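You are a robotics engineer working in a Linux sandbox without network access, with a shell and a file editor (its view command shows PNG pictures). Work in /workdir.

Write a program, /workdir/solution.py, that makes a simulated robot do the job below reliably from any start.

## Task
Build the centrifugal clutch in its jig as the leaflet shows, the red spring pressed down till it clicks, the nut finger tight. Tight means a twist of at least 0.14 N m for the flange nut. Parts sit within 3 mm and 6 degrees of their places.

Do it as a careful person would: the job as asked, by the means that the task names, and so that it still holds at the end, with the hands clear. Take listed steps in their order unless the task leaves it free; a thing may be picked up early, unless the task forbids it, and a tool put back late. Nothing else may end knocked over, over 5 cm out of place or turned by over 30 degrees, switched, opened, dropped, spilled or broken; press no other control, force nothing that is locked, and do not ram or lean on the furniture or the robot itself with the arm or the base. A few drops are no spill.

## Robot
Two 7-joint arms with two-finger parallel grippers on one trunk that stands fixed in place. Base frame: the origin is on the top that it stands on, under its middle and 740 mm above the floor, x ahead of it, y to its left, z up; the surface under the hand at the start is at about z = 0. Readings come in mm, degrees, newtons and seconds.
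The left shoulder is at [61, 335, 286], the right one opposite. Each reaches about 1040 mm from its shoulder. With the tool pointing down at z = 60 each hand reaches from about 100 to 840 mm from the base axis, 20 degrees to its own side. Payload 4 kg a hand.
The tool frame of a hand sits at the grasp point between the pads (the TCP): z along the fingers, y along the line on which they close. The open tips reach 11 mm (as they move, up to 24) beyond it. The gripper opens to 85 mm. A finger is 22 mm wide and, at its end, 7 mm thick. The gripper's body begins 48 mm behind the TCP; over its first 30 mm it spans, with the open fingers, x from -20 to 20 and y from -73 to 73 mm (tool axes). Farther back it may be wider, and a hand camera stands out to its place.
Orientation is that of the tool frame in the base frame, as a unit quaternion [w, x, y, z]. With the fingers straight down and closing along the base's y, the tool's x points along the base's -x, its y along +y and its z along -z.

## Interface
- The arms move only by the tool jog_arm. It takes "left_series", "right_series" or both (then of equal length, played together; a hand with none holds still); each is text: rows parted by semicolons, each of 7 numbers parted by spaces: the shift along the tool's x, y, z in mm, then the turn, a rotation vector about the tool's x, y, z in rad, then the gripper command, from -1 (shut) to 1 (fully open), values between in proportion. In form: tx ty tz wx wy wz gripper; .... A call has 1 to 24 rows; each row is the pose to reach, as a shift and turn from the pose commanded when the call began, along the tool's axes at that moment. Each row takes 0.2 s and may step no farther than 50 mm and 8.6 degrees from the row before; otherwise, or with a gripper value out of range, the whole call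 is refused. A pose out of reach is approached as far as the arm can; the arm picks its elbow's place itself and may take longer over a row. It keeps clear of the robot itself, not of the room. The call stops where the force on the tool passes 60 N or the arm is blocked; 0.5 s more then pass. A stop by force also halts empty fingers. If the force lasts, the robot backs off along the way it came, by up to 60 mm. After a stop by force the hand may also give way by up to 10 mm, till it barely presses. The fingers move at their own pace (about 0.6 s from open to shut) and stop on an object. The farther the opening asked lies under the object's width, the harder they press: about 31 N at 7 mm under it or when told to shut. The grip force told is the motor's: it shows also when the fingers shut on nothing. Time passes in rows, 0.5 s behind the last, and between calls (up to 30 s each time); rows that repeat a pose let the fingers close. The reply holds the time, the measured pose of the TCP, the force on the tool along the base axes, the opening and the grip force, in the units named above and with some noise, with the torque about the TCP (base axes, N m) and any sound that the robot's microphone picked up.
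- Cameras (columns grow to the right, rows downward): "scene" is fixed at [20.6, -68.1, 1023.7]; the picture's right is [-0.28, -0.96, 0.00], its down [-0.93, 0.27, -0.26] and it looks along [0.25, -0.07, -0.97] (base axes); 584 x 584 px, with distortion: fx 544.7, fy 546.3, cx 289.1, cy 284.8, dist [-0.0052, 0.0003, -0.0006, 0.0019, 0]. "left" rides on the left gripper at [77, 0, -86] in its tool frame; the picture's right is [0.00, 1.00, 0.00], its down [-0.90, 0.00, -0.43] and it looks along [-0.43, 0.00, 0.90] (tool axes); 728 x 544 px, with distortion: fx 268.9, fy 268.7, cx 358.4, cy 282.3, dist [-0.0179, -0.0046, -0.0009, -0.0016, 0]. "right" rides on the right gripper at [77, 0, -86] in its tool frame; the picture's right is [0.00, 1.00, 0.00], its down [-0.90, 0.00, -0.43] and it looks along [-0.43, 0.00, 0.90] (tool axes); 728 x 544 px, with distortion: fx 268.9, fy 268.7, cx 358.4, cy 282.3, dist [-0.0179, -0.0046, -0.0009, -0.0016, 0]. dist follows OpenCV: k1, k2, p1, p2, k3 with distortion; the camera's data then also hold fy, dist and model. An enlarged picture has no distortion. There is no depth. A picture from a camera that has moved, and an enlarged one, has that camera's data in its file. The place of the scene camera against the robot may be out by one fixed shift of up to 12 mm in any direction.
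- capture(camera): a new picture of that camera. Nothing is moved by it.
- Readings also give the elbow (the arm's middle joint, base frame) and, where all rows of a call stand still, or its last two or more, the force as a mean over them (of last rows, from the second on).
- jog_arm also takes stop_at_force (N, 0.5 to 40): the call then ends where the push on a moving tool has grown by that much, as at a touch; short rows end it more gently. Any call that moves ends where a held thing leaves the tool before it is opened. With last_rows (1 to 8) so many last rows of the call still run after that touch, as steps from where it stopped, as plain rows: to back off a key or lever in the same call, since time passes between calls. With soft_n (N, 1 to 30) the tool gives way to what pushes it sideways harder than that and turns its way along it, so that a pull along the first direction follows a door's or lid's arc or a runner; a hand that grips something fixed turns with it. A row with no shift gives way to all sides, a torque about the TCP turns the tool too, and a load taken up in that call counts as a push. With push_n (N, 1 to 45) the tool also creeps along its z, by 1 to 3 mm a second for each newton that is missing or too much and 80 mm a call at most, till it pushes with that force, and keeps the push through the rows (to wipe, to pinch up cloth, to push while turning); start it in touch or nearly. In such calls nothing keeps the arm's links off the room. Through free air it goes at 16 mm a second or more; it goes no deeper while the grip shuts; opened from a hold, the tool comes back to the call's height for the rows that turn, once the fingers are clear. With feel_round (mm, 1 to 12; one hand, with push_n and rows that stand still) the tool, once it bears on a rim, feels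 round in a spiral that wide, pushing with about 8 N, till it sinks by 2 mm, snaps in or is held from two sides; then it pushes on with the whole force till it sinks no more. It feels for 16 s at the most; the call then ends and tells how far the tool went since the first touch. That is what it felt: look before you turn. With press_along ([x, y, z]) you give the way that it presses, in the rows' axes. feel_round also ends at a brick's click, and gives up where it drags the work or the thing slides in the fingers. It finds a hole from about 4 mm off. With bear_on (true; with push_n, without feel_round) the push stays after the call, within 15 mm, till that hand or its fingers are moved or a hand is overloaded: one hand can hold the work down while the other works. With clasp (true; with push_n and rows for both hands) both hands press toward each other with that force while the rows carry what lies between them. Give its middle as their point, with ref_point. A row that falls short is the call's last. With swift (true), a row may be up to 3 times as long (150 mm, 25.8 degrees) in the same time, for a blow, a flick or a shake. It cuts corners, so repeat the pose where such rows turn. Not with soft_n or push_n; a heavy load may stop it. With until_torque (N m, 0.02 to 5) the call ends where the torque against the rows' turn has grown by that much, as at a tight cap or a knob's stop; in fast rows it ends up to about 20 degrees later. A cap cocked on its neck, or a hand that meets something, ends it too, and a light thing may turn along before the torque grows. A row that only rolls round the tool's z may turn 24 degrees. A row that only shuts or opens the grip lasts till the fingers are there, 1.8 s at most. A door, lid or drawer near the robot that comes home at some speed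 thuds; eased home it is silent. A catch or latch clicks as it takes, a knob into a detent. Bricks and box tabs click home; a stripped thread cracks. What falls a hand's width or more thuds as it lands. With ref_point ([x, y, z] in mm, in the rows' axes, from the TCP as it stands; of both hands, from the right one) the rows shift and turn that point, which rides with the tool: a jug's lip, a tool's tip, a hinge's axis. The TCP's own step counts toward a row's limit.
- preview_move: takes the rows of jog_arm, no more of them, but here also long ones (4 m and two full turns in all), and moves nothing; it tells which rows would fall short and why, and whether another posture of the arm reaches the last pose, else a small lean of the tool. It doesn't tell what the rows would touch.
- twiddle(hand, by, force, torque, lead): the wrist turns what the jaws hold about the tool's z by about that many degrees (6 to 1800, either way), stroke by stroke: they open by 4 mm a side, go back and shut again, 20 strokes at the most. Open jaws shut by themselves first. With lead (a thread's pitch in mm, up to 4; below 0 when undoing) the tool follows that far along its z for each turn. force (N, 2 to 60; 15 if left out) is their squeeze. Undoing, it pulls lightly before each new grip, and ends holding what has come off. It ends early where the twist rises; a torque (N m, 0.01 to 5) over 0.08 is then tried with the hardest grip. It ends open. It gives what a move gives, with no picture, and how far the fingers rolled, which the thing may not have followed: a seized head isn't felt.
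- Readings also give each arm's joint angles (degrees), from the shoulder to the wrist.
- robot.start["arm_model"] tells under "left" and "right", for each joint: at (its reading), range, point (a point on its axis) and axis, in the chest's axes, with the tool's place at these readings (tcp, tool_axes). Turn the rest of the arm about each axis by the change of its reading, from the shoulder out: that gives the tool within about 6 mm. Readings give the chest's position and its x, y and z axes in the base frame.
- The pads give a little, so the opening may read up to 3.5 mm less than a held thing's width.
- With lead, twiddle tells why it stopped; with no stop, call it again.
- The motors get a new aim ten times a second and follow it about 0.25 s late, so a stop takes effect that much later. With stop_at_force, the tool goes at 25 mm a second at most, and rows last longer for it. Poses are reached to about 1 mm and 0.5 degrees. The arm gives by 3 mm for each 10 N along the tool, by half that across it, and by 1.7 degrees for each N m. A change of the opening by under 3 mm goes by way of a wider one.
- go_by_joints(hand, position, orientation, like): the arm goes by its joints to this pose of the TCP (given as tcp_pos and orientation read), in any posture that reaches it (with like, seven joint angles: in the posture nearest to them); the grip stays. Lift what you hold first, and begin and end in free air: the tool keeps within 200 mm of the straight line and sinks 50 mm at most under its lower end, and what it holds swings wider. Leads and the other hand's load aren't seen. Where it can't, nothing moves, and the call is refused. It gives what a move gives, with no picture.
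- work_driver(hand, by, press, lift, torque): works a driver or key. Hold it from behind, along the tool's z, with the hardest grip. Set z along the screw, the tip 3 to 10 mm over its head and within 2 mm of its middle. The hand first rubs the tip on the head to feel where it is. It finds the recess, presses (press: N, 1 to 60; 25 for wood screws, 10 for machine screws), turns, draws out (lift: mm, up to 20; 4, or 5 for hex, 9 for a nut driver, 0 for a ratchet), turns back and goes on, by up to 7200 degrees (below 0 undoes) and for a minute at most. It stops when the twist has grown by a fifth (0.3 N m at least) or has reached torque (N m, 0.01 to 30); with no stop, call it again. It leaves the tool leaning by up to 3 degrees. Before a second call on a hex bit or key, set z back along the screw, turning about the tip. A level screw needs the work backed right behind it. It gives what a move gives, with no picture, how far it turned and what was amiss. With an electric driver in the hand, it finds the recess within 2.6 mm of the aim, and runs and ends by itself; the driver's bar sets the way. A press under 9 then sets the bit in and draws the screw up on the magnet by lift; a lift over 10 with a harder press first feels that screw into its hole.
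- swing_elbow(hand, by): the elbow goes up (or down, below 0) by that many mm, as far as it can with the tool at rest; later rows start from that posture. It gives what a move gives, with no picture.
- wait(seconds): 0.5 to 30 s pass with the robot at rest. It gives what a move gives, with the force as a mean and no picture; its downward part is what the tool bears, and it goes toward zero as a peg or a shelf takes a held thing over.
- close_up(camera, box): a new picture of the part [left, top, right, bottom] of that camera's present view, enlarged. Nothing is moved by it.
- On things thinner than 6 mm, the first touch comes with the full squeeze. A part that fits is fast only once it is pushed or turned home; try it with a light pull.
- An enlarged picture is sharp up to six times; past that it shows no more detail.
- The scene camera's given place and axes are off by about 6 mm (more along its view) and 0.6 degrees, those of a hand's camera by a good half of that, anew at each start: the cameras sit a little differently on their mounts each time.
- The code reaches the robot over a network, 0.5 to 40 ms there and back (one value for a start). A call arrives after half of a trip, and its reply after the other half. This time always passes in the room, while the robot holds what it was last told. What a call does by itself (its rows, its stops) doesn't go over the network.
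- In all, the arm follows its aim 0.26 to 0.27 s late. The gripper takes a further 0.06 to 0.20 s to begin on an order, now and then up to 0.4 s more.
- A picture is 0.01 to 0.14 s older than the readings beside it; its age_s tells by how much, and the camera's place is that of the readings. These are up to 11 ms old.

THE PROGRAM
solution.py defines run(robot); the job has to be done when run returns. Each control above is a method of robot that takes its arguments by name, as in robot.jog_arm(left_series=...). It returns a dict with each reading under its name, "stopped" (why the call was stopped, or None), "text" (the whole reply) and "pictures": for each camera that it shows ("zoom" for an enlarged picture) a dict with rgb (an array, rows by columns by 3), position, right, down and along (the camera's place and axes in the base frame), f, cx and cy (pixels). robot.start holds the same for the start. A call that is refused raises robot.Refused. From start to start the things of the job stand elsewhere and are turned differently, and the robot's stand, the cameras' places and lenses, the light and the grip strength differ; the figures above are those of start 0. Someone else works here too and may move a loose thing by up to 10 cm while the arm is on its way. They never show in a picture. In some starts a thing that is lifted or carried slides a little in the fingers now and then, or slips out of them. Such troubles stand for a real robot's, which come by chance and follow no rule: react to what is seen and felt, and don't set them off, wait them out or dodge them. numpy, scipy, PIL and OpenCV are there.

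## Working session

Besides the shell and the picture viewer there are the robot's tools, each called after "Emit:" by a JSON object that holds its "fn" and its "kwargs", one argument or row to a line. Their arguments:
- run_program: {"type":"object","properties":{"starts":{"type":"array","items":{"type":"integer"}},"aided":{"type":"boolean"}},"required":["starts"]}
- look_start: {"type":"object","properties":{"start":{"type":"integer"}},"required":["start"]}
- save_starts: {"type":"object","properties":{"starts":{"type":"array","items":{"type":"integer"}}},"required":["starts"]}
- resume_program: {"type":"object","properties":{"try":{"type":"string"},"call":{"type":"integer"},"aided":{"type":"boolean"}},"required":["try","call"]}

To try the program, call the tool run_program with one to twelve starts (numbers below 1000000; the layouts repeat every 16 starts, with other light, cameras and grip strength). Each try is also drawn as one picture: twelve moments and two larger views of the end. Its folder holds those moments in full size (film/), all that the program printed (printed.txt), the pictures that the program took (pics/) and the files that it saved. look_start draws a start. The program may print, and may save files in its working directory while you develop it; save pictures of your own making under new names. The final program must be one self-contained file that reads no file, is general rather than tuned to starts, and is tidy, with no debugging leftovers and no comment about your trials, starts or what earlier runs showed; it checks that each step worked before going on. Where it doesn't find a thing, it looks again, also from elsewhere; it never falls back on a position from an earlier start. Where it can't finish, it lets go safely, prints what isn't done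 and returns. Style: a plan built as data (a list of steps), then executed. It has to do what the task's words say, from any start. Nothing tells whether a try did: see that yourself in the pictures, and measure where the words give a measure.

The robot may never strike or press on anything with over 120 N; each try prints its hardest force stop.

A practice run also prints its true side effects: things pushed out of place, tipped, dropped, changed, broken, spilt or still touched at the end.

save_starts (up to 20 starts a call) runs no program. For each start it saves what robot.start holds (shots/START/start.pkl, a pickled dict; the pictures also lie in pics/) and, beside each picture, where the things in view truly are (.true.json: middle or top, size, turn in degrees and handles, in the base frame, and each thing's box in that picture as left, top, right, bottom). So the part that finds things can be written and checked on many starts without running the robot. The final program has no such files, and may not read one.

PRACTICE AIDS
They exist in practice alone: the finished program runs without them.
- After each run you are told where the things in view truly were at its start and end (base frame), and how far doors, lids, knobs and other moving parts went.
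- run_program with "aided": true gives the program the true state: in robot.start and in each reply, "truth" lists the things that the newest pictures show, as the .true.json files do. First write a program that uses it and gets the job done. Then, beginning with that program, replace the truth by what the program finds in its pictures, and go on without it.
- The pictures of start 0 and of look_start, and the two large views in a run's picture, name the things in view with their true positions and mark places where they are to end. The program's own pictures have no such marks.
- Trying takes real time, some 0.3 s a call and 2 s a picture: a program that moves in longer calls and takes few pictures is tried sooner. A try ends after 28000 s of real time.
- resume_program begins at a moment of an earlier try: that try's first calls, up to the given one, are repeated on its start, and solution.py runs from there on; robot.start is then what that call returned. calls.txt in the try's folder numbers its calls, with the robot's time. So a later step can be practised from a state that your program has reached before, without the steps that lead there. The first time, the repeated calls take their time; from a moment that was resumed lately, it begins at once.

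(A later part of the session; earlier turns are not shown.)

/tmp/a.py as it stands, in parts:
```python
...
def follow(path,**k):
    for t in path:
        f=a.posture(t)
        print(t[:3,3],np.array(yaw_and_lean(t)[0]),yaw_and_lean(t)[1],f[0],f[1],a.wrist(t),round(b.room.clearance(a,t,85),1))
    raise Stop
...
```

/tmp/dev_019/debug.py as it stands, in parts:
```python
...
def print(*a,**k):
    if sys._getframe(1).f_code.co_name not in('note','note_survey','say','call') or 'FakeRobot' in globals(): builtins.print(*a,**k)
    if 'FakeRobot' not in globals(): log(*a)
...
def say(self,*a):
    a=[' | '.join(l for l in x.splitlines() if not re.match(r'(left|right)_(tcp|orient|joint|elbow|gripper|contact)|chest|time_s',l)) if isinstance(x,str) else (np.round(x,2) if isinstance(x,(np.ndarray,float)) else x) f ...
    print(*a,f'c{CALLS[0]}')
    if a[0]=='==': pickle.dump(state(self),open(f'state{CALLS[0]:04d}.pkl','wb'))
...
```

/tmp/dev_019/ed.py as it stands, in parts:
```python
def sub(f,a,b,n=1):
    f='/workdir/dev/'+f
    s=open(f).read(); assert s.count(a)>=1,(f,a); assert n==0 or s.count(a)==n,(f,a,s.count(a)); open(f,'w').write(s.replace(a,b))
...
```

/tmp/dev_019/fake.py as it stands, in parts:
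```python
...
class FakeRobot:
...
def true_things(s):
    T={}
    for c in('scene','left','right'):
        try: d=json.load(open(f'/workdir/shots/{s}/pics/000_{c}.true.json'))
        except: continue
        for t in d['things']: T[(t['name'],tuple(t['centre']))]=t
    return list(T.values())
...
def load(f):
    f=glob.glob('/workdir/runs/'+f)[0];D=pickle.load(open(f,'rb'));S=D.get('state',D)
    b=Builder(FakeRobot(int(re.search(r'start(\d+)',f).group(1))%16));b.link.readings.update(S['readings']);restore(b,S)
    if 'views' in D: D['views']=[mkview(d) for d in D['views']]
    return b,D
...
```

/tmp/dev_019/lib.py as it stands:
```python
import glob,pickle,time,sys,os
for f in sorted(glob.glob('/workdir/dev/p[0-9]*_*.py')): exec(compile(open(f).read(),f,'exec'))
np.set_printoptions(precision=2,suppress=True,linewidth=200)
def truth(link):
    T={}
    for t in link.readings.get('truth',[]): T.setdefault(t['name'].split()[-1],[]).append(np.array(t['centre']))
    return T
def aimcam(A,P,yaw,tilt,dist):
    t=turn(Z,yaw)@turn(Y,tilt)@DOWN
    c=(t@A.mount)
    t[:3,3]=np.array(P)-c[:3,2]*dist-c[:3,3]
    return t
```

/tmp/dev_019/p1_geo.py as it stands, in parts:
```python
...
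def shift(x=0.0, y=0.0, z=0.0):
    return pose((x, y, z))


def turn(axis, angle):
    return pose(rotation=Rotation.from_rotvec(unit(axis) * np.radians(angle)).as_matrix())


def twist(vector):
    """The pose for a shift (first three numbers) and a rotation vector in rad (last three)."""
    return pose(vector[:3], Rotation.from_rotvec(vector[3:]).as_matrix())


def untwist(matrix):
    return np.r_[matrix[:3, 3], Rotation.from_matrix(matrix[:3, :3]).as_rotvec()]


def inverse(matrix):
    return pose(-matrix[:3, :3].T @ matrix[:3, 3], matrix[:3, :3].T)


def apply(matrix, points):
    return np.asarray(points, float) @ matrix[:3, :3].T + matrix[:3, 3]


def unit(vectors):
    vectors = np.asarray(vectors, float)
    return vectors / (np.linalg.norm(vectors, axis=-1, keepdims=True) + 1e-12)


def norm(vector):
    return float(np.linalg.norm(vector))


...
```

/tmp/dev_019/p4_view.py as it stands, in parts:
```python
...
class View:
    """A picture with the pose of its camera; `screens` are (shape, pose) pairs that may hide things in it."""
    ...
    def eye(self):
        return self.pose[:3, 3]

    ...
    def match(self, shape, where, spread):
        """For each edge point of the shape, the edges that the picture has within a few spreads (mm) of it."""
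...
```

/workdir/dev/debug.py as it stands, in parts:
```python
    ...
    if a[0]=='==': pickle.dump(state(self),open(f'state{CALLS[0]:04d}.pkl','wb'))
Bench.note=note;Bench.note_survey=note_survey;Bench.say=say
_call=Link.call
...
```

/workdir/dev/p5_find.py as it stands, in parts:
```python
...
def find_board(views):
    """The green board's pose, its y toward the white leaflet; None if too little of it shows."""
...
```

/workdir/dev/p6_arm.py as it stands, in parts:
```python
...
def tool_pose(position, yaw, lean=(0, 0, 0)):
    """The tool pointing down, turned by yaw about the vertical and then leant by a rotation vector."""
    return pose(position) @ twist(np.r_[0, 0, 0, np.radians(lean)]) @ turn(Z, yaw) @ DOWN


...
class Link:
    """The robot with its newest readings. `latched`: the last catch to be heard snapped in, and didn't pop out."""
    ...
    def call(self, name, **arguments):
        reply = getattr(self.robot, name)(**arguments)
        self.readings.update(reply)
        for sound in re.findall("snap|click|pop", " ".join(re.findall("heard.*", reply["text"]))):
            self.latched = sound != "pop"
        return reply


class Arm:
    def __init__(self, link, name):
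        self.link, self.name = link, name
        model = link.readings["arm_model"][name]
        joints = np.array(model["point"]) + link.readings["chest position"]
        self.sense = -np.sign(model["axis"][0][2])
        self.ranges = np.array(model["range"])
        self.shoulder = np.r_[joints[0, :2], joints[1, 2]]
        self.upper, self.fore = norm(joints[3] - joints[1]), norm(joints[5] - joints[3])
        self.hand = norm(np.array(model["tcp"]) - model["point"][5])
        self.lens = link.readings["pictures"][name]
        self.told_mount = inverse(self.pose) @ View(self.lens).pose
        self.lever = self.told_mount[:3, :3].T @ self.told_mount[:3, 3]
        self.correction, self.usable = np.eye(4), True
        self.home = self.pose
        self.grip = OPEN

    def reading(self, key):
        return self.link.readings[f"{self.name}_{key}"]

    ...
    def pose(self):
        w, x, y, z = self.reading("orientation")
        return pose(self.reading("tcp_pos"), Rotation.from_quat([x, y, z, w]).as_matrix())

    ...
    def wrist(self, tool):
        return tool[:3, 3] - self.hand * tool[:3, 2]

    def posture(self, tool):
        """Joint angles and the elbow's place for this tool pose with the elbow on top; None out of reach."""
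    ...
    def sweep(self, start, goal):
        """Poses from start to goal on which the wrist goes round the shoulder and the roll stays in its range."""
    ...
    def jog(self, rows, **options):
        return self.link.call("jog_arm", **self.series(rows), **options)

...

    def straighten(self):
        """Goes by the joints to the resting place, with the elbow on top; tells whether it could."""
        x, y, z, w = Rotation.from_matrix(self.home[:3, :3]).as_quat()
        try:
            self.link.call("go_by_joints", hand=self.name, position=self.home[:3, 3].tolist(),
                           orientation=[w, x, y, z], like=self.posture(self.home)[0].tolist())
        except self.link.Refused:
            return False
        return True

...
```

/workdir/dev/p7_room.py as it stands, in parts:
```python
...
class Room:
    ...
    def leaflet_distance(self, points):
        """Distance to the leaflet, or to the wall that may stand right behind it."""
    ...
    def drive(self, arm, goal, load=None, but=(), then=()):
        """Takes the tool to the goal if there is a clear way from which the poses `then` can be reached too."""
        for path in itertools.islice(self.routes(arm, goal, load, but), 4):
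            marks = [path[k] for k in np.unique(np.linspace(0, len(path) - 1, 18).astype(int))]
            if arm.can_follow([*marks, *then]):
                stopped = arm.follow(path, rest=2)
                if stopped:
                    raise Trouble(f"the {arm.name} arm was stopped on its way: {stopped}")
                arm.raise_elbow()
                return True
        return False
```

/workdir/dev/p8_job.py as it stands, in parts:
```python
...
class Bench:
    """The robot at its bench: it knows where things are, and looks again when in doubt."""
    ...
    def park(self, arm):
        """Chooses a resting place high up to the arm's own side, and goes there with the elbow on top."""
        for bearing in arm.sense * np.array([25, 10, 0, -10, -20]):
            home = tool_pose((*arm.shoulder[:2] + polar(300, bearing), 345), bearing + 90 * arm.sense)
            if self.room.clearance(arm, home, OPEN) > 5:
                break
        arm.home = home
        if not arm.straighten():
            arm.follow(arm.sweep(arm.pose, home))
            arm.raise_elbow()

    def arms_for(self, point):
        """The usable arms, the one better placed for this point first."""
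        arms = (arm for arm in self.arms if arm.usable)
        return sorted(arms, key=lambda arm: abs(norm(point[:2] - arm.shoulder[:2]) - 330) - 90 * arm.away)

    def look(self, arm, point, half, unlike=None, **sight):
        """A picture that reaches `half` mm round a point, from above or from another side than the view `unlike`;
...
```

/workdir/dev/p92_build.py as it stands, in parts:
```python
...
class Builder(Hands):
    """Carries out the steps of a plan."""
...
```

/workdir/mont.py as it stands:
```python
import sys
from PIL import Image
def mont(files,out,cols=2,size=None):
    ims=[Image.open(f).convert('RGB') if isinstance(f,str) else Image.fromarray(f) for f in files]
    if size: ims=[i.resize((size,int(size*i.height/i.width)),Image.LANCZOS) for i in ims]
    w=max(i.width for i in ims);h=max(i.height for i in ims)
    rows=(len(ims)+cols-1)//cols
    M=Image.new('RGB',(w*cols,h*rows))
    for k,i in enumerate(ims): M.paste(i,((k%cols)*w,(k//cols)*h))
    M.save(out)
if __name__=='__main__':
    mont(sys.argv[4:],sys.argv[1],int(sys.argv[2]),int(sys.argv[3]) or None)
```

```bash
cd /workdir; cat > /tmp/b.py <<'E'
exec(open('/workdir/dev/fake.py').read())
np.set_printoptions(precision=1,suppress=True,linewidth=200)
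rows=[]
for d in sorted(glob.glob('/workdir/runs/02[0-3]_start*')):
    s=int(re.search(r'start(\d+)',d).group(1))
    fs=sorted(glob.glob(d+'/n*.pkl'))
    if not fs: continue
    try: b,D=load(fs[0][len('/workdir/runs/'):])
    except Exception as e: print(d,e); continue
    L=b.room.leaflet
    if L is None: print(d,'no leaflet'); continue
    sh=[round(212-apply(inverse(L),a.shoulder)[1]) for a in b.arms]
    mins=[1e9,1e9]
    for f in fs:
        S=pickle.load(open(f,'rb'))['state'];b.link.readings.update(S['readings'])
        for k,a in enumerate(b.arms):
            fd=a.posture(a.pose);e=np.array(a.reading('elbow'))
            mins[k]=min(mins[k],212-apply(inverse(L),e)[1])
            if fd and norm(a.pose[:3,3]-S['home'][k][:3,3])>15:
                ax=unit(a.wrist(a.pose)-a.shoulder)
                u,v=[(p-a.shoulder)-((p-a.shoulder)@ax)*ax for p in (fd[1],e)]
                sw=np.degrees(np.arctan2(np.cross(u,v)@ax,u@v))
                rows.append([s,k,sw,*fd[0],norm(e-fd[1]),212-apply(inverse(L),e)[1],212-apply(inverse(L),fd[1])[1]])
    print(d[-12:],s%16,'shoulder-wall',sh,'min elbow-wall',np.round(mins),'homes',[round(212-apply(inverse(L),a.posture(a.home)[1])[1]) for a in b.arms])
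np.save('/tmp/rows.npy',np.array(rows))
E
time python3 /tmp/b.py
```

```text
/022_start34 2 shoulder-wall [616, 614] min elbow-wall [392. 307.] homes [626, 623]
/022_start40 8 shoulder-wall [629, 612] min elbow-wall [381. 329.] homes [638, 622]
/022_start45 13 shoulder-wall [656, 670] min elbow-wall [463. 472.] homes [665, 679]
/022_start50 2 shoulder-wall [615, 614] min elbow-wall [476. 320.] homes [624, 623]
/022_start54 6 shoulder-wall [648, 675] min elbow-wall [445. 495.] homes [657, 684]
/022_start56 8 shoulder-wall [628, 612] min elbow-wall [366. 352.] homes [637, 621]
/022_start58 10 shoulder-wall [96, 756] min elbow-wall [ 88. 493.] homes [96, 752]
/022_start60 12 shoulder-wall [647, 669] min elbow-wall [314. 405.] homes [656, 678]
/workdir/runs/023_start47 no leaflet
/023_start48 0 shoulder-wall [614, 615] min elbow-wall [425. 366.] homes [623, 625]
/023_start49 1 shoulder-wall [616, 615] min elbow-wall [468. 421.] homes [625, 625]
/023_start51 3 shoulder-wall [101, 761] min elbow-wall [ 95. 526.] homes [101, 757]
/023_start52 4 shoulder-wall [84, 744] min elbow-wall [ 78. 522.] homes [84, 740]
/workdir/runs/023_start53 no leaflet
/023_start55 7 shoulder-wall [671, 669] min elbow-wall [485. 471.] homes [680, 679]
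/workdir/runs/023_start57 no leaflet
/023_start59 11 shoulder-wall [664, 666] min elbow-wall [476. 464.] homes [674, 675]
/023_start61 13 shoulder-wall [655, 671] min elbow-wall [461. 475.] homes [665, 680]
/023_start62 14 shoulder-wall [617, 620] min elbow-wall [451. 424.] homes [626, 629]
/023_start66 2 shoulder-wall [617, 615] min elbow-wall [472. 314.] homes [626, 624]
real	0m10.580s
user	0m3.860s
sys	0m1.751s
```

```bash
cd /workdir; cat > /tmp/c.py <<'E'
import numpy as np, matplotlib
matplotlib.use('Agg')
import matplotlib.pyplot as plt
R=np.load('/tmp/rows.npy')
fig,ax=plt.subplots(2,2,figsize=(12,9))
sg=np.where(R[:,1]==0,1,-1)
ax[0,0].scatter(R[:,7],R[:,2]*sg,c=R[:,8],s=8);ax[0,0].set_xlabel('j5 planned');ax[0,0].set_ylabel('swivel')
ax[0,1].scatter(R[:,9],R[:,2]*sg,c=R[:,1],s=8);ax[0,1].set_xlabel('j7 planned')
ax[1,0].hist(R[:,10],50)
m=R[:,12]<250
ax[1,1].scatter(R[m,12],R[m,11],c=R[m,0],s=8);ax[1,1].set_xlabel('planned elbow-wall')
plt.savefig('/tmp/c.png')
E
python3 /tmp/c.py || python3 - <<'E'
import numpy as np
R=np.load('/tmp/rows.npy');sg=np.where(R[:,1]==0,1,-1)
print(np.percentile(R[:,10],[50,90,99,100]),np.percentile(R[:,2]*sg,[0,1,10,50,90,99,100]))
m=R[:,12]<200
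np.set_printoptions(precision=0,suppress=True,linewidth=200)
print(R[m])
E
for s in 47 53 57; do python3 - <<E
import json,glob
T={}
for c in('scene','left','right'):
    for t in json.load(open('/workdir/shots/%d/pics/000_%s.true.json'%($s%16,c)))['things']:
        if 'leaflet' in t['name'] or 'board' in t['name']: T[t['name']]=(t['centre'],t['yaw'])
print($s,T)
E
done
```

```text
[ 31.05415592  69.32221026  89.07597192 119.35522856] [-31.35411034 -18.2670218   -5.74805432   4.96222211  13.77685849
  20.34117175  28.66067179]
[[  58.    0.   -1.   11.   42.    0.   51.   -6.   82.   48.    4.  146.  149.]
 [  58.    0.   -1.   33.   22.    0.  117.    4.   44.   36.    3.  178.  181.]
 [  58.    0.   -3.   31.   27.    0.  125.   -0.   29.   51.   18.  178.  193.]
 [  58.    0.    2.   14.   40.    0.   83.   -4.   57.  -95.   10.  173.  163.]
 [  58.    0.  -22.   17.   46.    0.   83.   -0.   51.   38.   90.   97.  182.]
 [  58.    0.   -2.   53.   16.    0.  131.   -6.   31. -112.   10.  184.  190.]
 [  51.    0.    6.   11.   45.    0.   46.   -8.   86.   68.   14.  164.  150.]
 [  51.    0.   -1.   25.   25.    0.   82.   -7.   68.   50.    5.  168.  171.]
 [  52.    0.    1.   11.   42.    0.   52.   -6.   80.   47.    5.  139.  136.]
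 [  52.    0.   -1.   36.   22.    0.  120.    4.   41.   35.    6.  173.  176.]
 [  52.    0.   -0.   35.   27.    0.  126.    0.   27.   28.    3.  189.  190.]
 [  52.    0.    6.   23.   46.    0.   74.    4.   62.   56.   23.  221.  200.]
 [  52.    0.    3.   21.   48.    0.   78.    0.   55.   66.   12.  205.  195.]]
47 {'clutch leaflet': ([610.0, -150.0, 133.0], -90.0), 'clutch board': ([330.0, -150.0, 14.0], -90.0)}
53 {'clutch leaflet': ([557.0, -7.0, 133.0], -89.0), 'clutch board': ([280.0, 0.0, 14.0], -90.0)}
57 {'clutch leaflet': ([565.0, -125.0, 133.0], -90.0), 'clutch board': ([280.0, -100.0, 14.0], -90.0)}Traceback (most recent call last):
  File "/tmp/c.py", line 1, in <module>
    import numpy as np, matplotlib
ModuleNotFoundError: No module named 'matplotlib'
```

```bash
cd /workdir; cat build.py; mkdir -p exp; cat > exp/elbow1.py <<'E'
def run(robot):
    import pickle
    link=Link(robot)
    link.readings.setdefault('arm_model',MODEL)
    link.readings['pictures']={n:dict(robot.capture(camera=n)['pictures'][n]) for n in('left','right')}
    a=Arm(link,'left')
    start=a.pose
    print(a.reading('joint angles'),a.reading('elbow'))
    goal=tool_pose((321.8,180.7,110.2),105.619,(-20.2,-5.7,0))
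    for t in a.sweep(start,goal):
        s=a.follow([t])
        f=a.posture(a.pose)
        print(np.round(a.pose[:3,3]),a.reading('joint angles'),a.reading('elbow'),np.round(f[0]),np.round(f[1]),s)
        if a.reading('elbow')[1]>335: break
E
python3 - <<'E'
import pickle
s=pickle.load(open('/workdir/shots/4/start.pkl','rb'))
open('/workdir/exp/model.py','w').write('MODEL='+repr(s['arm_model'])+'\n')
print(s['arm_model']['left'])
E
python3 build.py dev exp/model.py exp/elbow1.py
```

```text
"""python3 build.py dev|final [extra.py]  -> solution.py (a snapshot, so that dev files may change during a run)"""
import glob,sys,re
src=''.join(open(f).read() for f in sorted(glob.glob('/workdir/dev/p[0-9]*_*.py')))
if sys.argv[1]=='dev':
    src+='\nimport pickle,time,sys,os\nnp.set_printoptions(precision=2,suppress=True,linewidth=250)\n'+open('/workdir/dev/debug.py').read()
    for f in sys.argv[2:]: src+='\n'+open(f).read()
else:
    src=re.sub(r'^ *(self|builder)\.(say|note|note_survey)\(.*\n','',src,flags=re.M)
open('/workdir/solution.py','w').write(src)
compile(src,'solution.py','exec')
{'at': [-1.97, 13.37, -30.66, 87.66, 6.87, 80.84, 150.89], 'range': [[-175.0, 175.0], [-126.0, 126.0], [-175.0, 175.0], [2.0, 145.0], [-175.0, 175.0], [-117.0, 117.0], [-175.0, 175.0]], 'point': [[60.0, 330.0, -128.3], [59.8, 335.4, 0.0], [108.2, 343.4, 204.7], [153.9, 339.5, 410.1], [330.7, 233.8, 377.7], [422.0, 182.8, 360.9], [422.0, 182.7, 193.4]], 'axis': [[0.0, 0.0, -1.0], [-0.0344, 0.9994, 0.0], [0.2312, 0.008, 0.9729], [0.4662, 0.8768, -0.118], [0.8627, -0.4801, -0.159], [0.4863, 0.8738, 0.0001], [0.0001, 0.0, -1.0]], 'slides': [False, False, False, False, False, False, False], 'tcp': [422.0, 182.7, 51.4], 'tool_axes': [[-1.0, -0.0001, -0.0001], [-0.0001, 1.0, 0.0], [0.0001, 0.0,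 -1.0]]}
```

Emit:
{"fn": "resume_program", "kwargs": {
  "try": "023_start52",
  "call": 91
}}

```text
start 52: the program ran to its end; ended at 169 s after 8 calls; force stops 0; side effects: none; picture: runs/024_start52/film.png
truly, at the start (base frame, mm): clutch shoe middle [333.0, 143.0, 22.0], turned -102.0 degrees; clutch shoe middle [432.0, -134.0, 16.0], turned -83.0 degrees; clutch shoe middle [556.0, -56.0, 22.0], turned 28.0 degrees; three-cornered shoe cover middle [230.0, -23.0, 24.0], turned 0.0 degrees; drum spacer middle [330.0, 49.0, 18.0], turned -89.0 degrees; bronze bush middle [545.0, 28.0, 23.0], turned 148.0 degrees; sprocket drum middle [700.0, -141.0, 31.0], turned -34.0 degrees; drum washer middle [680.0, -40.0, 24.0], turned 0.0 degrees; red garter spring middle [230.0, 75.0, 26.0], turned 0.0 degrees; flange nut middle [590.0, 124.0, 20.0], turned 34.0 degrees; clutch leaflet middle [508.0, 295.0, 133.0], turned 0.0 degrees; clutch back plate middle [450.0, 20.0, 63.0], turned 0.0 degrees; clutch board middle [450.0, 30.0, 14.0], turned 0.0 degrees
truly, at the end (base frame, mm): clutch shoe middle [333.0, 143.0, 22.0], turned -102.0 degrees; clutch shoe middle [432.0, -134.0, 16.0], turned -83.0 degrees; clutch shoe middle [435.0, 35.0, 61.0], turned 91.0 degrees; three-cornered shoe cover middle [230.0, -23.0, 24.0], turned 0.0 degrees; drum spacer middle [330.0, 49.0, 18.0], turned -89.0 degrees; bronze bush middle [545.0, 28.0, 23.0], turned 148.0 degrees; sprocket drum middle [700.0, -141.0, 31.0], turned -34.0 degrees; drum washer middle [680.0, -40.0, 24.0], turned 0.0 degrees; red garter spring middle [230.0, 75.0, 26.0], turned 0.0 degrees; flange nut middle [590.0, 124.0, 20.0], turned 34.0 degrees; clutch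 back plate middle [450.0, 20.0, 63.0], turned 0.0 degrees; clutch leaflet middle [508.0, 295.0, 133.0], turned 0.0 degrees; clutch board middle [450.0, 30.0, 14.0], turned 0.0 degrees
[46.1, 33.5, 11.3, 90.2, -5.5, 60.4, 24.9] [224.8, 165.1, 636.6]
[432.  66. 148.] [41.4, 30.2, 9.6, 97.6, -6.7, 53.7, 31.6] [222.2, 193.6, 653.0] [35. 30.  0. 97. -1. 53. 26.] [234. 209. 649.] None
[423.  95. 143.] [36.2, 26.2, 7.5, 106.2, -8.5, 45.8, 39.1] [213.4, 223.0, 663.1] [ 31.  26.   0. 106.  -4.  45.  34.] [220. 234. 663.] None
[410. 120. 136.] [30.1, 23.7, 4.5, 112.9, -11.5, 40.2, 48.1] [208.0, 252.8, 670.3] [ 27.  24.   0. 113.  -9.  40.  45.] [211. 253. 671.] None
[392. 142. 130.] [23.3, 20.5, 0.9, 121.0, -15.7, 32.9, 57.9] [199.5, 275.7, 679.8] [ 23.  21.   0. 121. -15.  33.  57.] [196. 272. 680.] None
[372. 160. 124.] [11.1, 19.1, -8.6, 127.0, -19.3, 28.0, 67.5] [196.6, 312.3, 681.3] [ 18.  19.   0. 127. -25.  29.  73.] [188. 288. 684.] None
[349. 171. 117.] [-3.1, 18.6, -21.8, 134.0, -22.5, 20.4, 75.3] [192.9, 344.9, 684.9] [ 15.  17.   0. 135. -38.  24.  92.] [178. 299. 689.] None
```

```bash
cd /workdir; cat > /tmp/d.py <<'E'
exec(open('/workdir/dev/fake.py').read())
np.set_printoptions(precision=1,suppress=True,linewidth=200)
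b,D=load('023_start52/state0091.pkl')
a=b.arms[0]
M=b.link.readings['arm_model']['left'];chest=np.array(b.link.readings['chest position'])
def fk(q):
    T=np.eye(4);pts=[];axs=[]
    for at,p,ax,v in zip(M['at'],np.array(M['point'])+chest,np.array(M['axis']),q):
        pts.append(apply(T,p));axs.append(T[:3,:3]@ax)
        T=T@shift(*p)@turn(unit(ax),v-at)@shift(*-p)
    tool=T@pose(np.array(M['tcp'])+chest,np.array(M['tool_axes']).T)
    return tool,np.array(pts),np.array(axs)
q=np.array(a.reading('joint angles'))
t,p,x=fk(q);print(t[:3,3],a.pose[:3,3],p[3],a.reading('elbow'))
goal=tool_pose((321.8,180.7,110.2),105.619,(-20.2,-5.7,0))
for T in a.sweep(a.pose,goal):
    t0=fk(q)[0];d=untwist(inverse(t0)@T)
    for k in range(1,11):
        t,p,x=fk(q);tt=t0@twist(d*k/10)
        e=np.r_[tt[:3,3]-t[:3,3],Rotation.from_matrix(tt[:3,:3]@t[:3,:3].T).as_rotvec()]
        J=np.r_[np.cross(x,t[:3,3]-p).T,x.T]
        q=q+np.degrees(np.linalg.pinv(J)@e)
    print(T[:3,3],q,fk(q)[1][3])
E
python3 /tmp/d.py; cat dev/p1_geo.py
```

```text
[433.6  35.9 154.9] [433.6  34.9 155.6] [226.1 163.7 634.8] [228.8, 165.5, 635.1]
[430.7  66.5 149.1] [41.9 30.  10.  97.9 -6.5 53.5 31.4] [220.8 193.3 649.8]
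[422.8  95.1 142.6] [ 36.7  26.5   8.1 105.6  -8.6  46.6  39.2] [214.6 221.5 661.8]
[410.2 120.3 136.1] [ 30.9  23.5   5.5 113.1 -11.7  40.   48. ] [207.1 248.4 671.5]
[393.3 141.7 129.7] [ 24.1  20.9   1.8 120.3 -16.2  33.8  58.2] [199.1 273.9 678.9]
[372.7 159.1 123.2] [ 15.8  18.8  -3.4 127.3 -22.6  28.   70.4] [191.5 298.6 684.3]
[348.6 172.1 116.7] [  5.2  17.6 -11.1 134.2 -31.6  22.5  85.2] [185.7 324.1 687.3]
[321.8 180.7 110.2] [ -8.8  17.9 -23.  141.1 -43.9  16.6 103.4] [184.6 355.3 686.9]
"""Builds the centrifugal clutch in its jig. Lengths are in mm, angles in degrees, poses are 4 x 4 matrices."""
import functools
import itertools
import re
from dataclasses import dataclass

import cv2
import numpy as np
from scipy.optimize import least_squares
from scipy.spatial import cKDTree
from scipy.spatial.transform import Rotation

X, Y, Z = np.eye(3)


# ---------------------------------------------------------------- poses

def pose(position=(0, 0, 0), rotation=None):
    matrix = np.eye(4)
    matrix[:3, 3] = position
    if rotation is not None:
        matrix[:3, :3] = rotation
    return matrix


def shift(x=0.0, y=0.0, z=0.0):
    return pose((x, y, z))


def turn(axis, angle):
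    return pose(rotation=Rotation.from_rotvec(unit(axis) * np.radians(angle)).as_matrix())


def twist(vector):
    """The pose for a shift (first three numbers) and a rotation vector in rad (last three)."""
    return pose(vector[:3], Rotation.from_rotvec(vector[3:]).as_matrix())


def untwist(matrix):
    return np.r_[matrix[:3, 3], Rotation.from_matrix(matrix[:3, :3]).as_rotvec()]


def inverse(matrix):
    return pose(-matrix[:3, :3].T @ matrix[:3, 3], matrix[:3, :3].T)


def apply(matrix, points):
    return np.asarray(points, float) @ matrix[:3, :3].T + matrix[:3, 3]


def unit(vectors):
    vectors = np.asarray(vectors, float)
    return vectors / (np.linalg.norm(vectors, axis=-1, keepdims=True) + 1e-12)


def norm(vector):
    return float(np.linalg.norm(vector))


def angle_between(a, b):
    return float(np.degrees(np.arccos(np.clip(unit(a) @ unit(b), -1, 1))))


def wrap(angle, period=360.0):
    return (angle + period / 2) % period - period / 2


def heading(vector):
    return float(np.degrees(np.arctan2(vector[1], vector[0])))


def polar(radius, angle):
    return np.stack([radius * np.cos(np.radians(angle)), radius * np.sin(np.radians(angle))], -1)


def swing(a, b):
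    """The smallest turn that takes direction a to direction b."""
    axis = np.cross(a, b)
    if norm(axis) < 1e-6:
        axis = np.cross(a, X if abs(unit(a)[0]) < 0.9 else Y)
    return turn(axis, angle_between(a, b))


def turned_in_place(matrix, rotation):
    return pose(matrix[:3, 3], rotation[:3, :3] @ matrix[:3, :3])


def levelled(matrix):
    return turned_in_place(matrix, swing(matrix[:3, 2], Z))


def tilt_of(matrix):
    return angle_between(matrix[:3, 2], Z)
```

```bash
cd /workdir; cat > exp/elbow2.py <<'E'
def run(robot):
    link=Link(robot)
    link.readings.setdefault('arm_model',MODEL)
    link.readings['pictures']={n:dict(robot.capture(camera=n)['pictures'][n]) for n in('left','right')}
    a=Arm(link,'left')
    def show(w,s=None):
        f=a.posture(a.pose)
        print(w,link.readings['time_s'],np.round(a.pose[:3,3],1),a.reading('joint angles'),a.reading('elbow'),np.round(f[0]),np.round(f[1]),s)
    show('start')
    r=link.call('swing_elbow',hand='left',by=40);show('swing',r['text'].splitlines()[0][:200]);print([l for l in r['text'].splitlines() if not re.match('left|right|chest|time',l)])
    r=link.call('wait',seconds=3);show('wait')
    x,y,z,w=Rotation.from_matrix(a.pose[:3,:3]).as_quat()
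    r=link.call('go_by_joints',hand='left',position=a.pose[:3,3].tolist(),orientation=[w,x,y,z],like=a.posture(a.pose)[0].tolist());show('joints');print([l for l in r['text'].splitlines() if not re.match('left|right|chest|time',l)])
    for k in range(3):
        a.jog([np.zeros(6)]*2);show('still')
        if a.reading('elbow')[1]>335: break
E
python3 build.py dev exp/model.py exp/elbow2.py; tail -3 runs/024_start52/calls.txt
```

```text
97 167.3 s jog_arm
98 168.1 s jog_arm
99 169.1 s jog_arm
```

Emit:
{"fn": "resume_program", "kwargs": {
  "try": "024_start52",
  "call": 99
}}

```text
start 52: the program ran to its end; ended at 178 s after 8 calls; force stops 0; side effects: none; picture: runs/025_start52/film.png
truly, at the start (base frame, mm): clutch shoe middle [333.0, 143.0, 22.0], turned -102.0 degrees; clutch shoe middle [432.0, -134.0, 16.0], turned -83.0 degrees; clutch shoe middle [556.0, -56.0, 22.0], turned 28.0 degrees; three-cornered shoe cover middle [230.0, -23.0, 24.0], turned 0.0 degrees; drum spacer middle [330.0, 49.0, 18.0], turned -89.0 degrees; bronze bush middle [545.0, 28.0, 23.0], turned 148.0 degrees; sprocket drum middle [700.0, -141.0, 31.0], turned -34.0 degrees; drum washer middle [680.0, -40.0, 24.0], turned 0.0 degrees; red garter spring middle [230.0, 75.0, 26.0], turned 0.0 degrees; flange nut middle [590.0, 124.0, 20.0], turned 34.0 degrees; clutch leaflet middle [508.0, 295.0, 133.0], turned 0.0 degrees; clutch back plate middle [450.0, 20.0, 63.0], turned 0.0 degrees; clutch board middle [450.0, 30.0, 14.0], turned 0.0 degrees
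truly, at the end (base frame, mm): clutch shoe middle [333.0, 143.0, 22.0], turned -102.0 degrees; clutch shoe middle [432.0, -134.0, 16.0], turned -83.0 degrees; clutch shoe middle [435.0, 35.0, 61.0], turned 91.0 degrees; three-cornered shoe cover middle [230.0, -23.0, 24.0], turned 0.0 degrees; drum spacer middle [330.0, 49.0, 18.0], turned -89.0 degrees; bronze bush middle [545.0, 28.0, 23.0], turned 148.0 degrees; sprocket drum middle [700.0, -141.0, 31.0], turned -34.0 degrees; drum washer middle [680.0, -40.0, 24.0], turned 0.0 degrees; red garter spring middle [230.0, 75.0, 26.0], turned 0.0 degrees; flange nut middle [590.0, 124.0, 20.0], turned 34.0 degrees; clutch back plate middle [450.0, 20.0, 63.0], turned 0.0 degrees; clutch leaflet middle [508.0, 295.0, 133.0], turned 0.0 degrees; clutch board middle [450.0, 30.0, 14.0], turned 0.0 degrees
start 168.9 [349.5 171.1 117.5] [-2.9, 18.5, -21.1, 133.9, -23.8, 20.8, 77.0] [192.5, 340.7, 686.7] [ 15.  17.   0. 134. -39.  25.  93.] [178. 299. 688.] None
swing 169.8 [349.3 171.1 117.2] [-3.0, 18.6, -21.1, 133.9, -23.8, 20.9, 77.1] [190.2, 344.4, 686.2] [ 15.  17.   0. 134. -39.  25.  92.] [179. 299. 688.] time_s: 169.8
[]
wait 173.4 [349.3 171.1 117.2] [-3.0, 18.6, -21.1, 133.9, -23.8, 20.9, 77.1] [190.2, 344.4, 686.2] [ 15.  17.   0. 134. -39.  25.  92.] [179. 299. 688.] None
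joints 174.9 [348.9 171.5 116.9] [12.6, 17.1, -1.9, 134.5, -38.3, 24.3, 92.2] [182.0, 308.5, 687.3] [ 14.  17.   0. 134. -39.  25.  93.] [179. 299. 688.] None
[]
still 175.9 [349.1 171.5 116.9] [12.5, 17.1, -1.9, 134.5, -38.2, 24.3, 92.1] [182.0, 308.5, 687.3] [ 14.  17.   0. 135. -39.  25.  93.] [179. 299. 688.] None
still 176.8 [349.1 171.5 116.9] [12.5, 17.1, -1.9, 134.5, -38.2, 24.3, 92.1] [182.0, 308.5, 687.3] [ 14.  17.   0. 135. -39.  25.  93.] [179. 299. 688.] None
still 177.8 [349.1 171.5 116.9] [12.5, 17.1, -1.9, 134.5, -38.2, 24.3, 92.1] [182.0, 308.5, 687.3] [ 14.  17.   0. 135. -39.  25.  93.] [179. 299. 688.] None
```

```bash
cd /workdir; python3 - <<'E'
exec(open('/workdir/dev/ed.py').read())
sub('dev/p6_arm.py','''    def straighten(self):
        """Goes by the joints to the resting place, with the elbow on top; tells whether it could."""
        x, y, z, w = Rotation.from_matrix(self.home[:3, :3]).as_quat()
        try:
            self.link.call("go_by_joints", hand=self.name, position=self.home[:3, 3].tolist(),
                           orientation=[w, x, y, z], like=self.posture(self.home)[0].tolist())
''','''    def straighten(self, tool):
        """Goes by the joints to a pose, with the elbow on top; tells whether it could."""
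        x, y, z, w = Rotation.from_matrix(tool[:3, :3]).as_quat()
        try:
            self.link.call("go_by_joints", hand=self.name, position=tool[:3, 3].tolist(),
                           orientation=[w, x, y, z], like=self.posture(tool)[0].tolist())
''')
sub('dev/p7_room.py','''            arm.straighten()
''','''            arm.straighten(arm.home)
''')
sub('dev/p8_job.py','''        if not arm.straighten():
            arm.follow(arm.sweep(arm.pose, home))
''','''        if not arm.straighten(home):
            self.room.follow(arm, arm.sweep(arm.pose, home))
''')
sub('dev/p7_room.py','''                stopped = arm.follow(path, rest=2)
''','''                stopped = self.follow(arm, path)
''')
open('dev/p7_room.py','a').write('''
    def beside_wall(self, arm):
        return self.leaflet_distance(arm.shoulder) < 250

    def follow(self, arm, path):
        """Takes the tool along a path; gives why it was stopped, if it was. The arm picks its elbow's place itself,
        so beside a wall it goes pose by pose, and an elbow that strays toward the wall is brought back."""
        if not self.beside_wall(arm):
            return arm.follow(path, rest=2)
        for tool in path:
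            if stopped := arm.follow([tool]):
                return stopped
            planned, room = self.leaflet_distance(np.array([arm.posture(tool)[1], arm.reading("elbow")]))
            self.say("   elbow", round(planned), round(room), arm.reading("joint angles"))
            if room < min(0.88 * planned, 220):
                arm.straighten(tool)
                self.say("   elbow back", round(self.leaflet_distance(np.array(arm.reading("elbow")))), untwist(inverse(tool) @ arm.pose) * [1, 1, 1, 57, 57, 57], arm.reading("joint angles"))
        return arm.follow(path[-1:], rest=2)
''')
sub('dev/p8_job.py','''        return sorted(arms, key=lambda arm: abs(norm(point[:2] - arm.shoulder[:2]) - 330) - 90 * arm.away)
''','''        return sorted(arms, key=lambda arm: abs(norm(point[:2] - arm.shoulder[:2]) - 330) - 90 * arm.away
                      + 200 * self.room.beside_wall(arm))
''')
sub('dev/debug.py','Bench.note=note;','Room.say=say;Bench.note=note;')
E
cat dev/ed.py; tail -25 dev/p7_room.py; cat dev/lib.py | head
```

```text
def sub(f,a,b,n=1):
    f='/workdir/dev/'+f
    s=open(f).read(); assert s.count(a)>=1,(f,a); assert n==0 or s.count(a)==n,(f,a,s.count(a)); open(f,'w').write(s.replace(a,b))
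def between(f,a,b,new):
    f='/workdir/dev/'+f
    s=open(f).read(); i=s.index(a); j=s.index(b,i+1) if b else len(s); open(f,'w').write(s[:i]+new+s[j:])
            if mark not in tried and all(clear(tool, room, min(slack, arm.slack(start) - 1)) for tool in path):
                tried.add(mark)
                yield path or [goal]

    def travel(self, arm, goal, load=None, but=(), then=()):
        """Sends the other arm home, and then drives this one to the goal."""
        other = self.other(arm)
        if other.away and not self.drive(other, other.home):
            if not (arm.away and self.drive(arm, arm.home, load) and self.drive(other, other.home)):
                raise Trouble(f"the {other.name} arm can't get out of the way")
        if load is None and arm.wound_up and (not arm.away or self.drive(arm, arm.home)):
            arm.straighten()
        return self.drive(arm, goal, load, but, then)

    def drive(self, arm, goal, load=None, but=(), then=()):
        """Takes the tool to the goal if there is a clear way from which the poses `then` can be reached too."""
        for path in itertools.islice(self.routes(arm, goal, load, but), 4):
            marks = [path[k] for k in np.unique(np.linspace(0, len(path) - 1, 18).astype(int))]
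            if arm.can_follow([*marks, *then]):
                stopped = arm.follow(path, rest=2)
                if stopped:
                    raise Trouble(f"the {arm.name} arm was stopped on its way: {stopped}")
                arm.raise_elbow()
                return True
        return False
import glob,pickle,time,sys,os
for f in sorted(glob.glob('/workdir/dev/p[0-9]*_*.py')): exec(compile(open(f).read(),f,'exec'))
np.set_printoptions(precision=2,suppress=True,linewidth=200)
def truth(link):
    T={}
    for t in link.readings.get('truth',[]): T.setdefault(t['name'].split()[-1],[]).append(np.array(t['centre']))
    return T
def aimcam(A,P,yaw,tilt,dist):
    t=turn(Z,yaw)@turn(Y,tilt)@DOWN
    c=(t@A.mount)Traceback (most recent call last):
  File "<stdin>", line 2, in <module>
  File "<string>", line 3, in sub
FileNotFoundError: [Errno 2] No such file or directory: '/workdir/dev/dev/p6_arm.py'
```

```bash
cd /workdir; python3 - <<'E'
exec(open('/workdir/dev/ed.py').read())
sub('p6_arm.py','''    def straighten(self):
        """Goes by the joints to the resting place, with the elbow on top; tells whether it could."""
        x, y, z, w = Rotation.from_matrix(self.home[:3, :3]).as_quat()
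        try:
            self.link.call("go_by_joints", hand=self.name, position=self.home[:3, 3].tolist(),
                           orientation=[w, x, y, z], like=self.posture(self.home)[0].tolist())
''','''    def straighten(self, tool):
        """Goes by the joints to a pose, with the elbow on top; tells whether it could."""
        x, y, z, w = Rotation.from_matrix(tool[:3, :3]).as_quat()
        try:
            self.link.call("go_by_joints", hand=self.name, position=tool[:3, 3].tolist(),
                           orientation=[w, x, y, z], like=self.posture(tool)[0].tolist())
''')
sub('p7_room.py','''            arm.straighten()
''','''            arm.straighten(arm.home)
''')
sub('p8_job.py','''        if not arm.straighten():
            arm.follow(arm.sweep(arm.pose, home))
''','''        if not arm.straighten(home):
            self.room.follow(arm, arm.sweep(arm.pose, home))
''')
sub('p7_room.py','''                stopped = arm.follow(path, rest=2)
''','''                stopped = self.follow(arm, path)
''')
open('dev/p7_room.py','a').write('''
    def beside_wall(self, arm):
        return self.leaflet_distance(arm.shoulder) < 250

    def follow(self, arm, path):
        """Takes the tool along a path; gives why it was stopped, if it was. The arm picks its elbow's place itself,
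        so beside a wall it goes pose by pose, and an elbow that strays toward the wall is brought back."""
        if not self.beside_wall(arm):
            return arm.follow(path, rest=2)
        for tool in path:
            if stopped := arm.follow([tool]):
                return stopped
            if found := arm.posture(tool):
                planned, room = self.leaflet_distance(np.array([found[1], arm.reading("elbow")]))
                self.say("   elbow", round(planned), round(room), arm.reading("joint angles"))
                if room < min(0.88 * planned, 220):
                    arm.straighten(tool)
                    self.say("   elbow back", round(self.leaflet_distance(np.array(arm.reading("elbow")))), untwist(inverse(tool) @ arm.pose) * [1, 1, 1, 57, 57, 57], arm.reading("joint angles"))
        return arm.follow(path[-1:], rest=2)
''')
sub('p8_job.py','''        return sorted(arms, key=lambda arm: abs(norm(point[:2] - arm.shoulder[:2]) - 330) - 90 * arm.away)
''','''        return sorted(arms, key=lambda arm: abs(norm(point[:2] - arm.shoulder[:2]) - 330) - 90 * arm.away
                      + 200 * self.room.beside_wall(arm))
''')
sub('debug.py','Bench.note=note;','Room.say=say;Bench.note=note;')
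E
cat > /tmp/e.py <<'E'
exec(open('/workdir/dev/fake.py').read())
for s in range(16):
    T={t['name']:t for t in true_things(s)}
    b=Builder(FakeRobot(s))
    pictures=b.link.readings['pictures']
    views=[View(pictures['scene'])]
    for arm in b.arms:
        views.append(View(pictures[arm.name]));views[-1].tool=arm.pose
    b.room.board=find_board(views)
    print(s,T['clutch board']['centre'],T['clutch board']['yaw'],[round(float(b.room.leaflet_distance(a.shoulder))) for a in b.arms],[a.reading('elbow') for a in b.arms],[a.reading('joint angles') for a in b.arms][0])
E
time python3 /tmp/e.py
```

```text
0 [280.0, -50.0, 14.0] -90.0 [481, 481] [[170.6, 322.3, 694.4], [177.5, -497.9, 651.2]] [5.8, 15.6, -24.0, 90.1, 6.5, 75.7, 149.4]
1 [280.0, -50.0, 14.0] -90.0 [470, 470] [[140.2, 336.5, 699.2], [207.6, -340.8, 679.3]] [1.0, 11.4, -24.3, 89.6, 4.7, 80.0, 154.3]
2 [280.0, 0.0, 14.0] -90.0 [474, 474] [[171.1, 473.8, 666.4], [215.8, -288.8, 674.9]] [-48.8, 26.2, -77.5, 88.0, 25.6, 86.3, 150.9]
3 [450.0, 30.0, 14.0] 0.0 [17, 601] [[139.6, 345.4, 699.0], [193.1, -356.1, 687.6]] [-7.4, 11.3, -32.8, 92.3, 6.2, 78.1, 153.9]
4 [450.0, 30.0, 14.0] 0.0 [19, 608] [[153.2, 339.8, 696.1], [168.7, -358.4, 691.8]] [-2.0, 13.4, -30.7, 87.7, 6.9, 80.8, 150.9]
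5 [280.0, 0.0, 14.0] -90.0 [481, 481] [[180.9, 355.9, 687.4], [235.4, -489.2, 636.9]] [-8.4, 17.7, -40.3, 96.1, 12.1, 70.6, 145.4]
6 [330.0, -50.0, 14.0] -90.0 [524, 524] [[206.1, 365.2, 680.3], [186.9, -378.2, 683.9]] [-9.8, 21.1, -49.8, 86.7, 16.2, 79.7, 139.0]
7 [330.0, -100.0, 14.0] -90.0 [520, 520] [[203.9, 345.4, 681.3], [180.8, -360.5, 687.2]] [-3.2, 21.0, -39.9, 92.1, 14.0, 72.0, 140.8]
8 [280.0, -50.0, 14.0] -90.0 [481, 481] [[194.8, 329.6, 682.4], [199.0, -366.2, 678.7]] [2.8, 19.3, -32.8, 87.6, 10.6, 76.3, 143.4]
9 [280.0, -100.0, 14.0] -90.0 [457, 477] [[169.0, 345.7, 689.7], [250.7, -460.1, 639.5]] [-5.4, 16.1, -38.0, 87.6, 10.0, 79.8, 146.7]
10 [450.0, 30.0, 14.0] 0.0 [27, 616] [[151.5, 354.2, 695.5], [205.6, -340.0, 681.0]] [-9.8, 13.6, -39.2, 88.9, 8.7, 80.6, 150.0]
11 [330.0, -50.0, 14.0] -90.0 [524, 524] [[210.4, 300.2, 677.9], [232.3, -488.3, 636.0]] [13.5, 21.6, -25.1, 79.4, 9.1, 81.0, 141.5]
12 [330.0, -150.0, 14.0] -90.0 [527, 527] [[243.1, 202.1, 642.5], [139.5, -332.5, 698.5]] [36.4, 32.7, -11.7, 49.4, 6.4, 98.4, 134.7]
13 [330.0, 50.0, 14.0] -90.0 [520, 520] [[197.4, 357.8, 679.6], [258.5, -410.3, 647.8]] [-8.7, 19.9, -25.5, 91.1, 8.9, 71.0, 161.6]
14 [280.0, -100.0, 14.0] -90.0 [478, 478] [[229.8, 168.5, 638.6], [129.6, -276.0, 699.3]] [44.6, 33.4, 4.6, 47.3, -2.6, 99.3, 138.8]
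15 [330.0, -150.0, 14.0] -90.0 [524, 524] [[210.9, 386.2, 673.0], [230.3, -469.1, 644.3]] [-17.2, 23.1, -61.1, 85.3, 20.2, 83.5, 135.8]
real	0m19.494s
user	0m18.518s
sys	0m0.532s
```

```bash
cd /workdir; ls dev *.py *.sh; cat mkresume.py 2>/dev/null || grep -l restore *.py dev/*.py
```

```text
build.py
log.sh
mont.py
solution.py
tt.py

dev:
__pycache__
base0.py
cal14.pkl
debug.py
ed.py
ex.py
fake.py
jigfit.pkl
layout.py
lib.py
lint.py
main_aided.py
meas.py
p1_geo.py
p2_shape.py
p3_parts.py
p4_view.py
p5_find.py
p6_arm.py
p7_room.py
p8_job.py
p90_things.py
p91_hands.py
p92_build.py
pf.pkl
pf2.pkl
resume.py
x_inject.py
solution.py
dev/debug.py
dev/fake.py
dev/resume.py
```

```bash
cd /workdir; cat dev/resume.py
```

```text
def resumed(robot,f):
    S=pickle.load(open(f,'rb'));S=S.get('state',S)
    class R:
        Refused=robot.Refused
        def __getattr__(s,k): return getattr(robot,k)
    r=R();st=dict(S['readings']);st.update({k:v for k,v in robot.start.items() if k!='pictures'})
    st['pictures']={n:dict(l,rgb=np.zeros(l['rgb'],np.uint8)) for n,l in zip(('left','right'),S['lens'])}
    r.start=st
    b=Builder(r);restore(b,S);CALLS[0]=int(re.findall(r'\d+',f)[-1])
    return b
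def run_from(robot,f,count=10):
    b=resumed(robot,f);todo=PLAN[len(b.stack):]
    try:
        for k in range(min(count,len(todo))):
            b.wanted=[p for p in PARTS if any(s.part is p for s in todo[k:])]
            b.say('==',todo[k].name);b.do(todo[k]);print('Done')
    except (Trouble,Lost) as t: print('STOP',t)
    b.clear_hands()
```

```bash
cd /workdir; cat > exp/wallarm.py <<'E'
def arms_for(self, point):
    arms = (arm for arm in self.arms if arm.usable)
    return sorted(arms, key=lambda arm: -self.room.beside_wall(arm))
Bench.arms_for=arms_for
E
python3 build.py dev exp/wallarm.py
```

```text
(no output)
```

Emit:
{"fn": "run_program", "kwargs": {
  "starts": [52,51,58]
}}

```text
start 52: the program ran to its end; ended at 9 s after 2 calls; force stops 0; side effects: none; picture: runs/026_start52/film.png
truly, at the start (base frame, mm): clutch shoe middle [333.0, 143.0, 22.0], turned -102.0 degrees; clutch shoe middle [432.0, -134.0, 16.0], turned -83.0 degrees; clutch shoe middle [556.0, -56.0, 22.0], turned 28.0 degrees; three-cornered shoe cover middle [230.0, -23.0, 24.0], turned 0.0 degrees; drum spacer middle [330.0, 49.0, 18.0], turned -89.0 degrees; bronze bush middle [545.0, 28.0, 23.0], turned 148.0 degrees; sprocket drum middle [700.0, -141.0, 31.0], turned -34.0 degrees; drum washer middle [680.0, -40.0, 24.0], turned 0.0 degrees; red garter spring middle [230.0, 75.0, 26.0], turned 0.0 degrees; flange nut middle [590.0, 124.0, 20.0], turned 34.0 degrees; clutch leaflet middle [508.0, 295.0, 133.0], turned 0.0 degrees; clutch back plate middle [450.0, 20.0, 63.0], turned 0.0 degrees; clutch board middle [450.0, 30.0, 14.0], turned 0.0 degrees
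truly, at the end (base frame, mm): clutch shoe middle [333.0, 143.0, 22.0], turned -102.0 degrees; clutch shoe middle [432.0, -134.0, 16.0], turned -83.0 degrees; clutch shoe middle [556.0, -56.0, 22.0], turned 28.0 degrees; three-cornered shoe cover middle [230.0, -23.0, 24.0], turned 0.0 degrees; drum spacer middle [330.0, 49.0, 18.0], turned -89.0 degrees; bronze bush middle [545.0, 28.0, 23.0], turned 148.0 degrees; sprocket drum middle [700.0, -141.0, 31.0], turned -34.0 degrees; drum washer middle [680.0, -40.0, 24.0], turned 0.0 degrees; red garter spring middle [230.0, 75.0, 26.0], turned 0.0 degrees; flange nut middle [590.0, 124.0, 20.0], turned 34.0 degrees; clutch leaflet middle [508.0, 295.0, 133.0], turned 0.0 degrees; clutch back plate middle [450.0, 20.0, 63.0], turned 0.0 degrees
Stopped: The numpy boolean negative, the `-` operator, is not supported, use the `~` operator or the logical_not function instead.. Not done: first shoe, second shoe, third shoe, red spring, cover, spacer, bush, drum, washer, flange nut.

start 51: the program ran to its end; ended at 10 s after 2 calls; force stops 0; side effects: none; picture: runs/026_start51/film.png
truly, at the start (base frame, mm): clutch shoe middle [207.0, -91.0, 22.0], turned 4.0 degrees; clutch shoe middle [473.0, 141.0, 22.0], turned 131.0 degrees; clutch shoe middle [402.0, -151.0, 8.0], turned 36.0 degrees; three-cornered shoe cover middle [230.0, -23.0, 24.0], turned 0.0 degrees; drum spacer middle [522.0, 10.0, 18.0], turned -42.0 degrees; bronze bush middle [518.0, 50.0, 23.0], turned -85.0 degrees; sprocket drum middle [658.0, 88.0, 36.0], turned 36.0 degrees; drum washer middle [680.0, -40.0, 24.0], turned 0.0 degrees; red garter spring middle [230.0, 75.0, 26.0], turned 0.0 degrees; flange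 nut middle [739.0, -82.0, 20.0], turned 40.0 degrees; clutch leaflet middle [441.0, 308.0, 133.0], turned -1.0 degrees; clutch back plate middle [450.0, 20.0, 63.0], turned 0.0 degrees; clutch board middle [450.0, 30.0, 14.0], turned 0.0 degrees
truly, at the end (base frame, mm): clutch shoe middle [207.0, -91.0, 22.0], turned 4.0 degrees; clutch shoe middle [473.0, 141.0, 22.0], turned 131.0 degrees; clutch shoe middle [402.0, -151.0, 8.0], turned 36.0 degrees; three-cornered shoe cover middle [230.0, -23.0, 24.0], turned 0.0 degrees; drum spacer middle [522.0, 10.0, 18.0], turned -42.0 degrees; bronze bush middle [518.0, 50.0, 23.0], turned -85.0 degrees; sprocket drum middle [658.0, 88.0, 36.0], turned 36.0 degrees; drum washer middle [680.0, -40.0, 24.0], turned 0.0 degrees; red garter spring middle [230.0, 75.0, 26.0], turned 0.0 degrees; flange nut middle [739.0, -82.0, 20.0], turned 40.0 degrees; clutch leaflet middle [441.0, 308.0, 133.0], turned -1.0 degrees; clutch back plate middle [450.0, 20.0, 63.0], turned 0.0 degrees
Stopped: The numpy boolean negative, the `-` operator, is not supported, use the `~` operator or the logical_not function instead.. Not done: first shoe, second shoe, third shoe, red spring, cover, spacer, bush, drum, washer, flange nut.

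start 58: the program ran to its end; ended at 18 s after 2 calls; force stops 0; side effects: none; picture: runs/026_start58/film.png
truly, at the start (base frame, mm): clutch shoe middle [354.0, 153.0, 22.0], turned 58.0 degrees; clutch shoe middle [582.0, 175.0, 22.0], turned -93.0 degrees; clutch shoe middle [490.0, 129.0, 22.0], turned 115.0 degrees; three-cornered shoe cover middle [230.0, -23.0, 24.0], turned 0.0 degrees; drum spacer middle [427.0, -152.0, 4.0], turned 79.0 degrees; bronze bush middle [748.0, -82.0, 23.0], turned -51.0 degrees; sprocket drum middle [593.0, 52.0, 36.0], turned -128.0 degrees; drum washer middle [680.0, -40.0, 24.0], turned 0.0 degrees; red garter spring middle [230.0, 75.0, 26.0], turned 0.0 degrees; flange nut middle [767.0, 64.0, 20.0], turned -45.0 degrees; clutch leaflet middle [450.0, 310.0, 133.0], turned 0.0 degrees; clutch back plate middle [450.0, 20.0, 63.0], turned 0.0 degrees; clutch board middle [450.0, 30.0, 14.0], turned 0.0 degrees
truly, at the end (base frame, mm): clutch shoe middle [354.0, 153.0, 22.0], turned 58.0 degrees; clutch shoe middle [582.0, 175.0, 22.0], turned -93.0 degrees; clutch shoe middle [490.0, 129.0, 22.0], turned 115.0 degrees; three-cornered shoe cover middle [230.0, -23.0, 24.0], turned 0.0 degrees; drum spacer middle [427.0, -152.0, 4.0], turned 79.0 degrees; bronze bush middle [748.0, -82.0, 23.0], turned -51.0 degrees; sprocket drum middle [593.0, 52.0, 36.0], turned -128.0 degrees; drum washer middle [680.0, -40.0, 24.0], turned 0.0 degrees; red garter spring middle [230.0, 75.0, 26.0], turned 0.0 degrees; flange nut middle [767.0, 64.0, 20.0], turned -45.0 degrees; clutch leaflet middle [450.0, 310.0, 133.0], turned 0.0 degrees; clutch back plate middle [450.0, 20.0, 63.0], turned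 0.0 degrees
Stopped: The numpy boolean negative, the `-` operator, is not supported, use the `~` operator or the logical_not function instead.. Not done: first shoe, second shoe, third shoe, red spring, cover, spacer, bush, drum, washer, flange nut.
```

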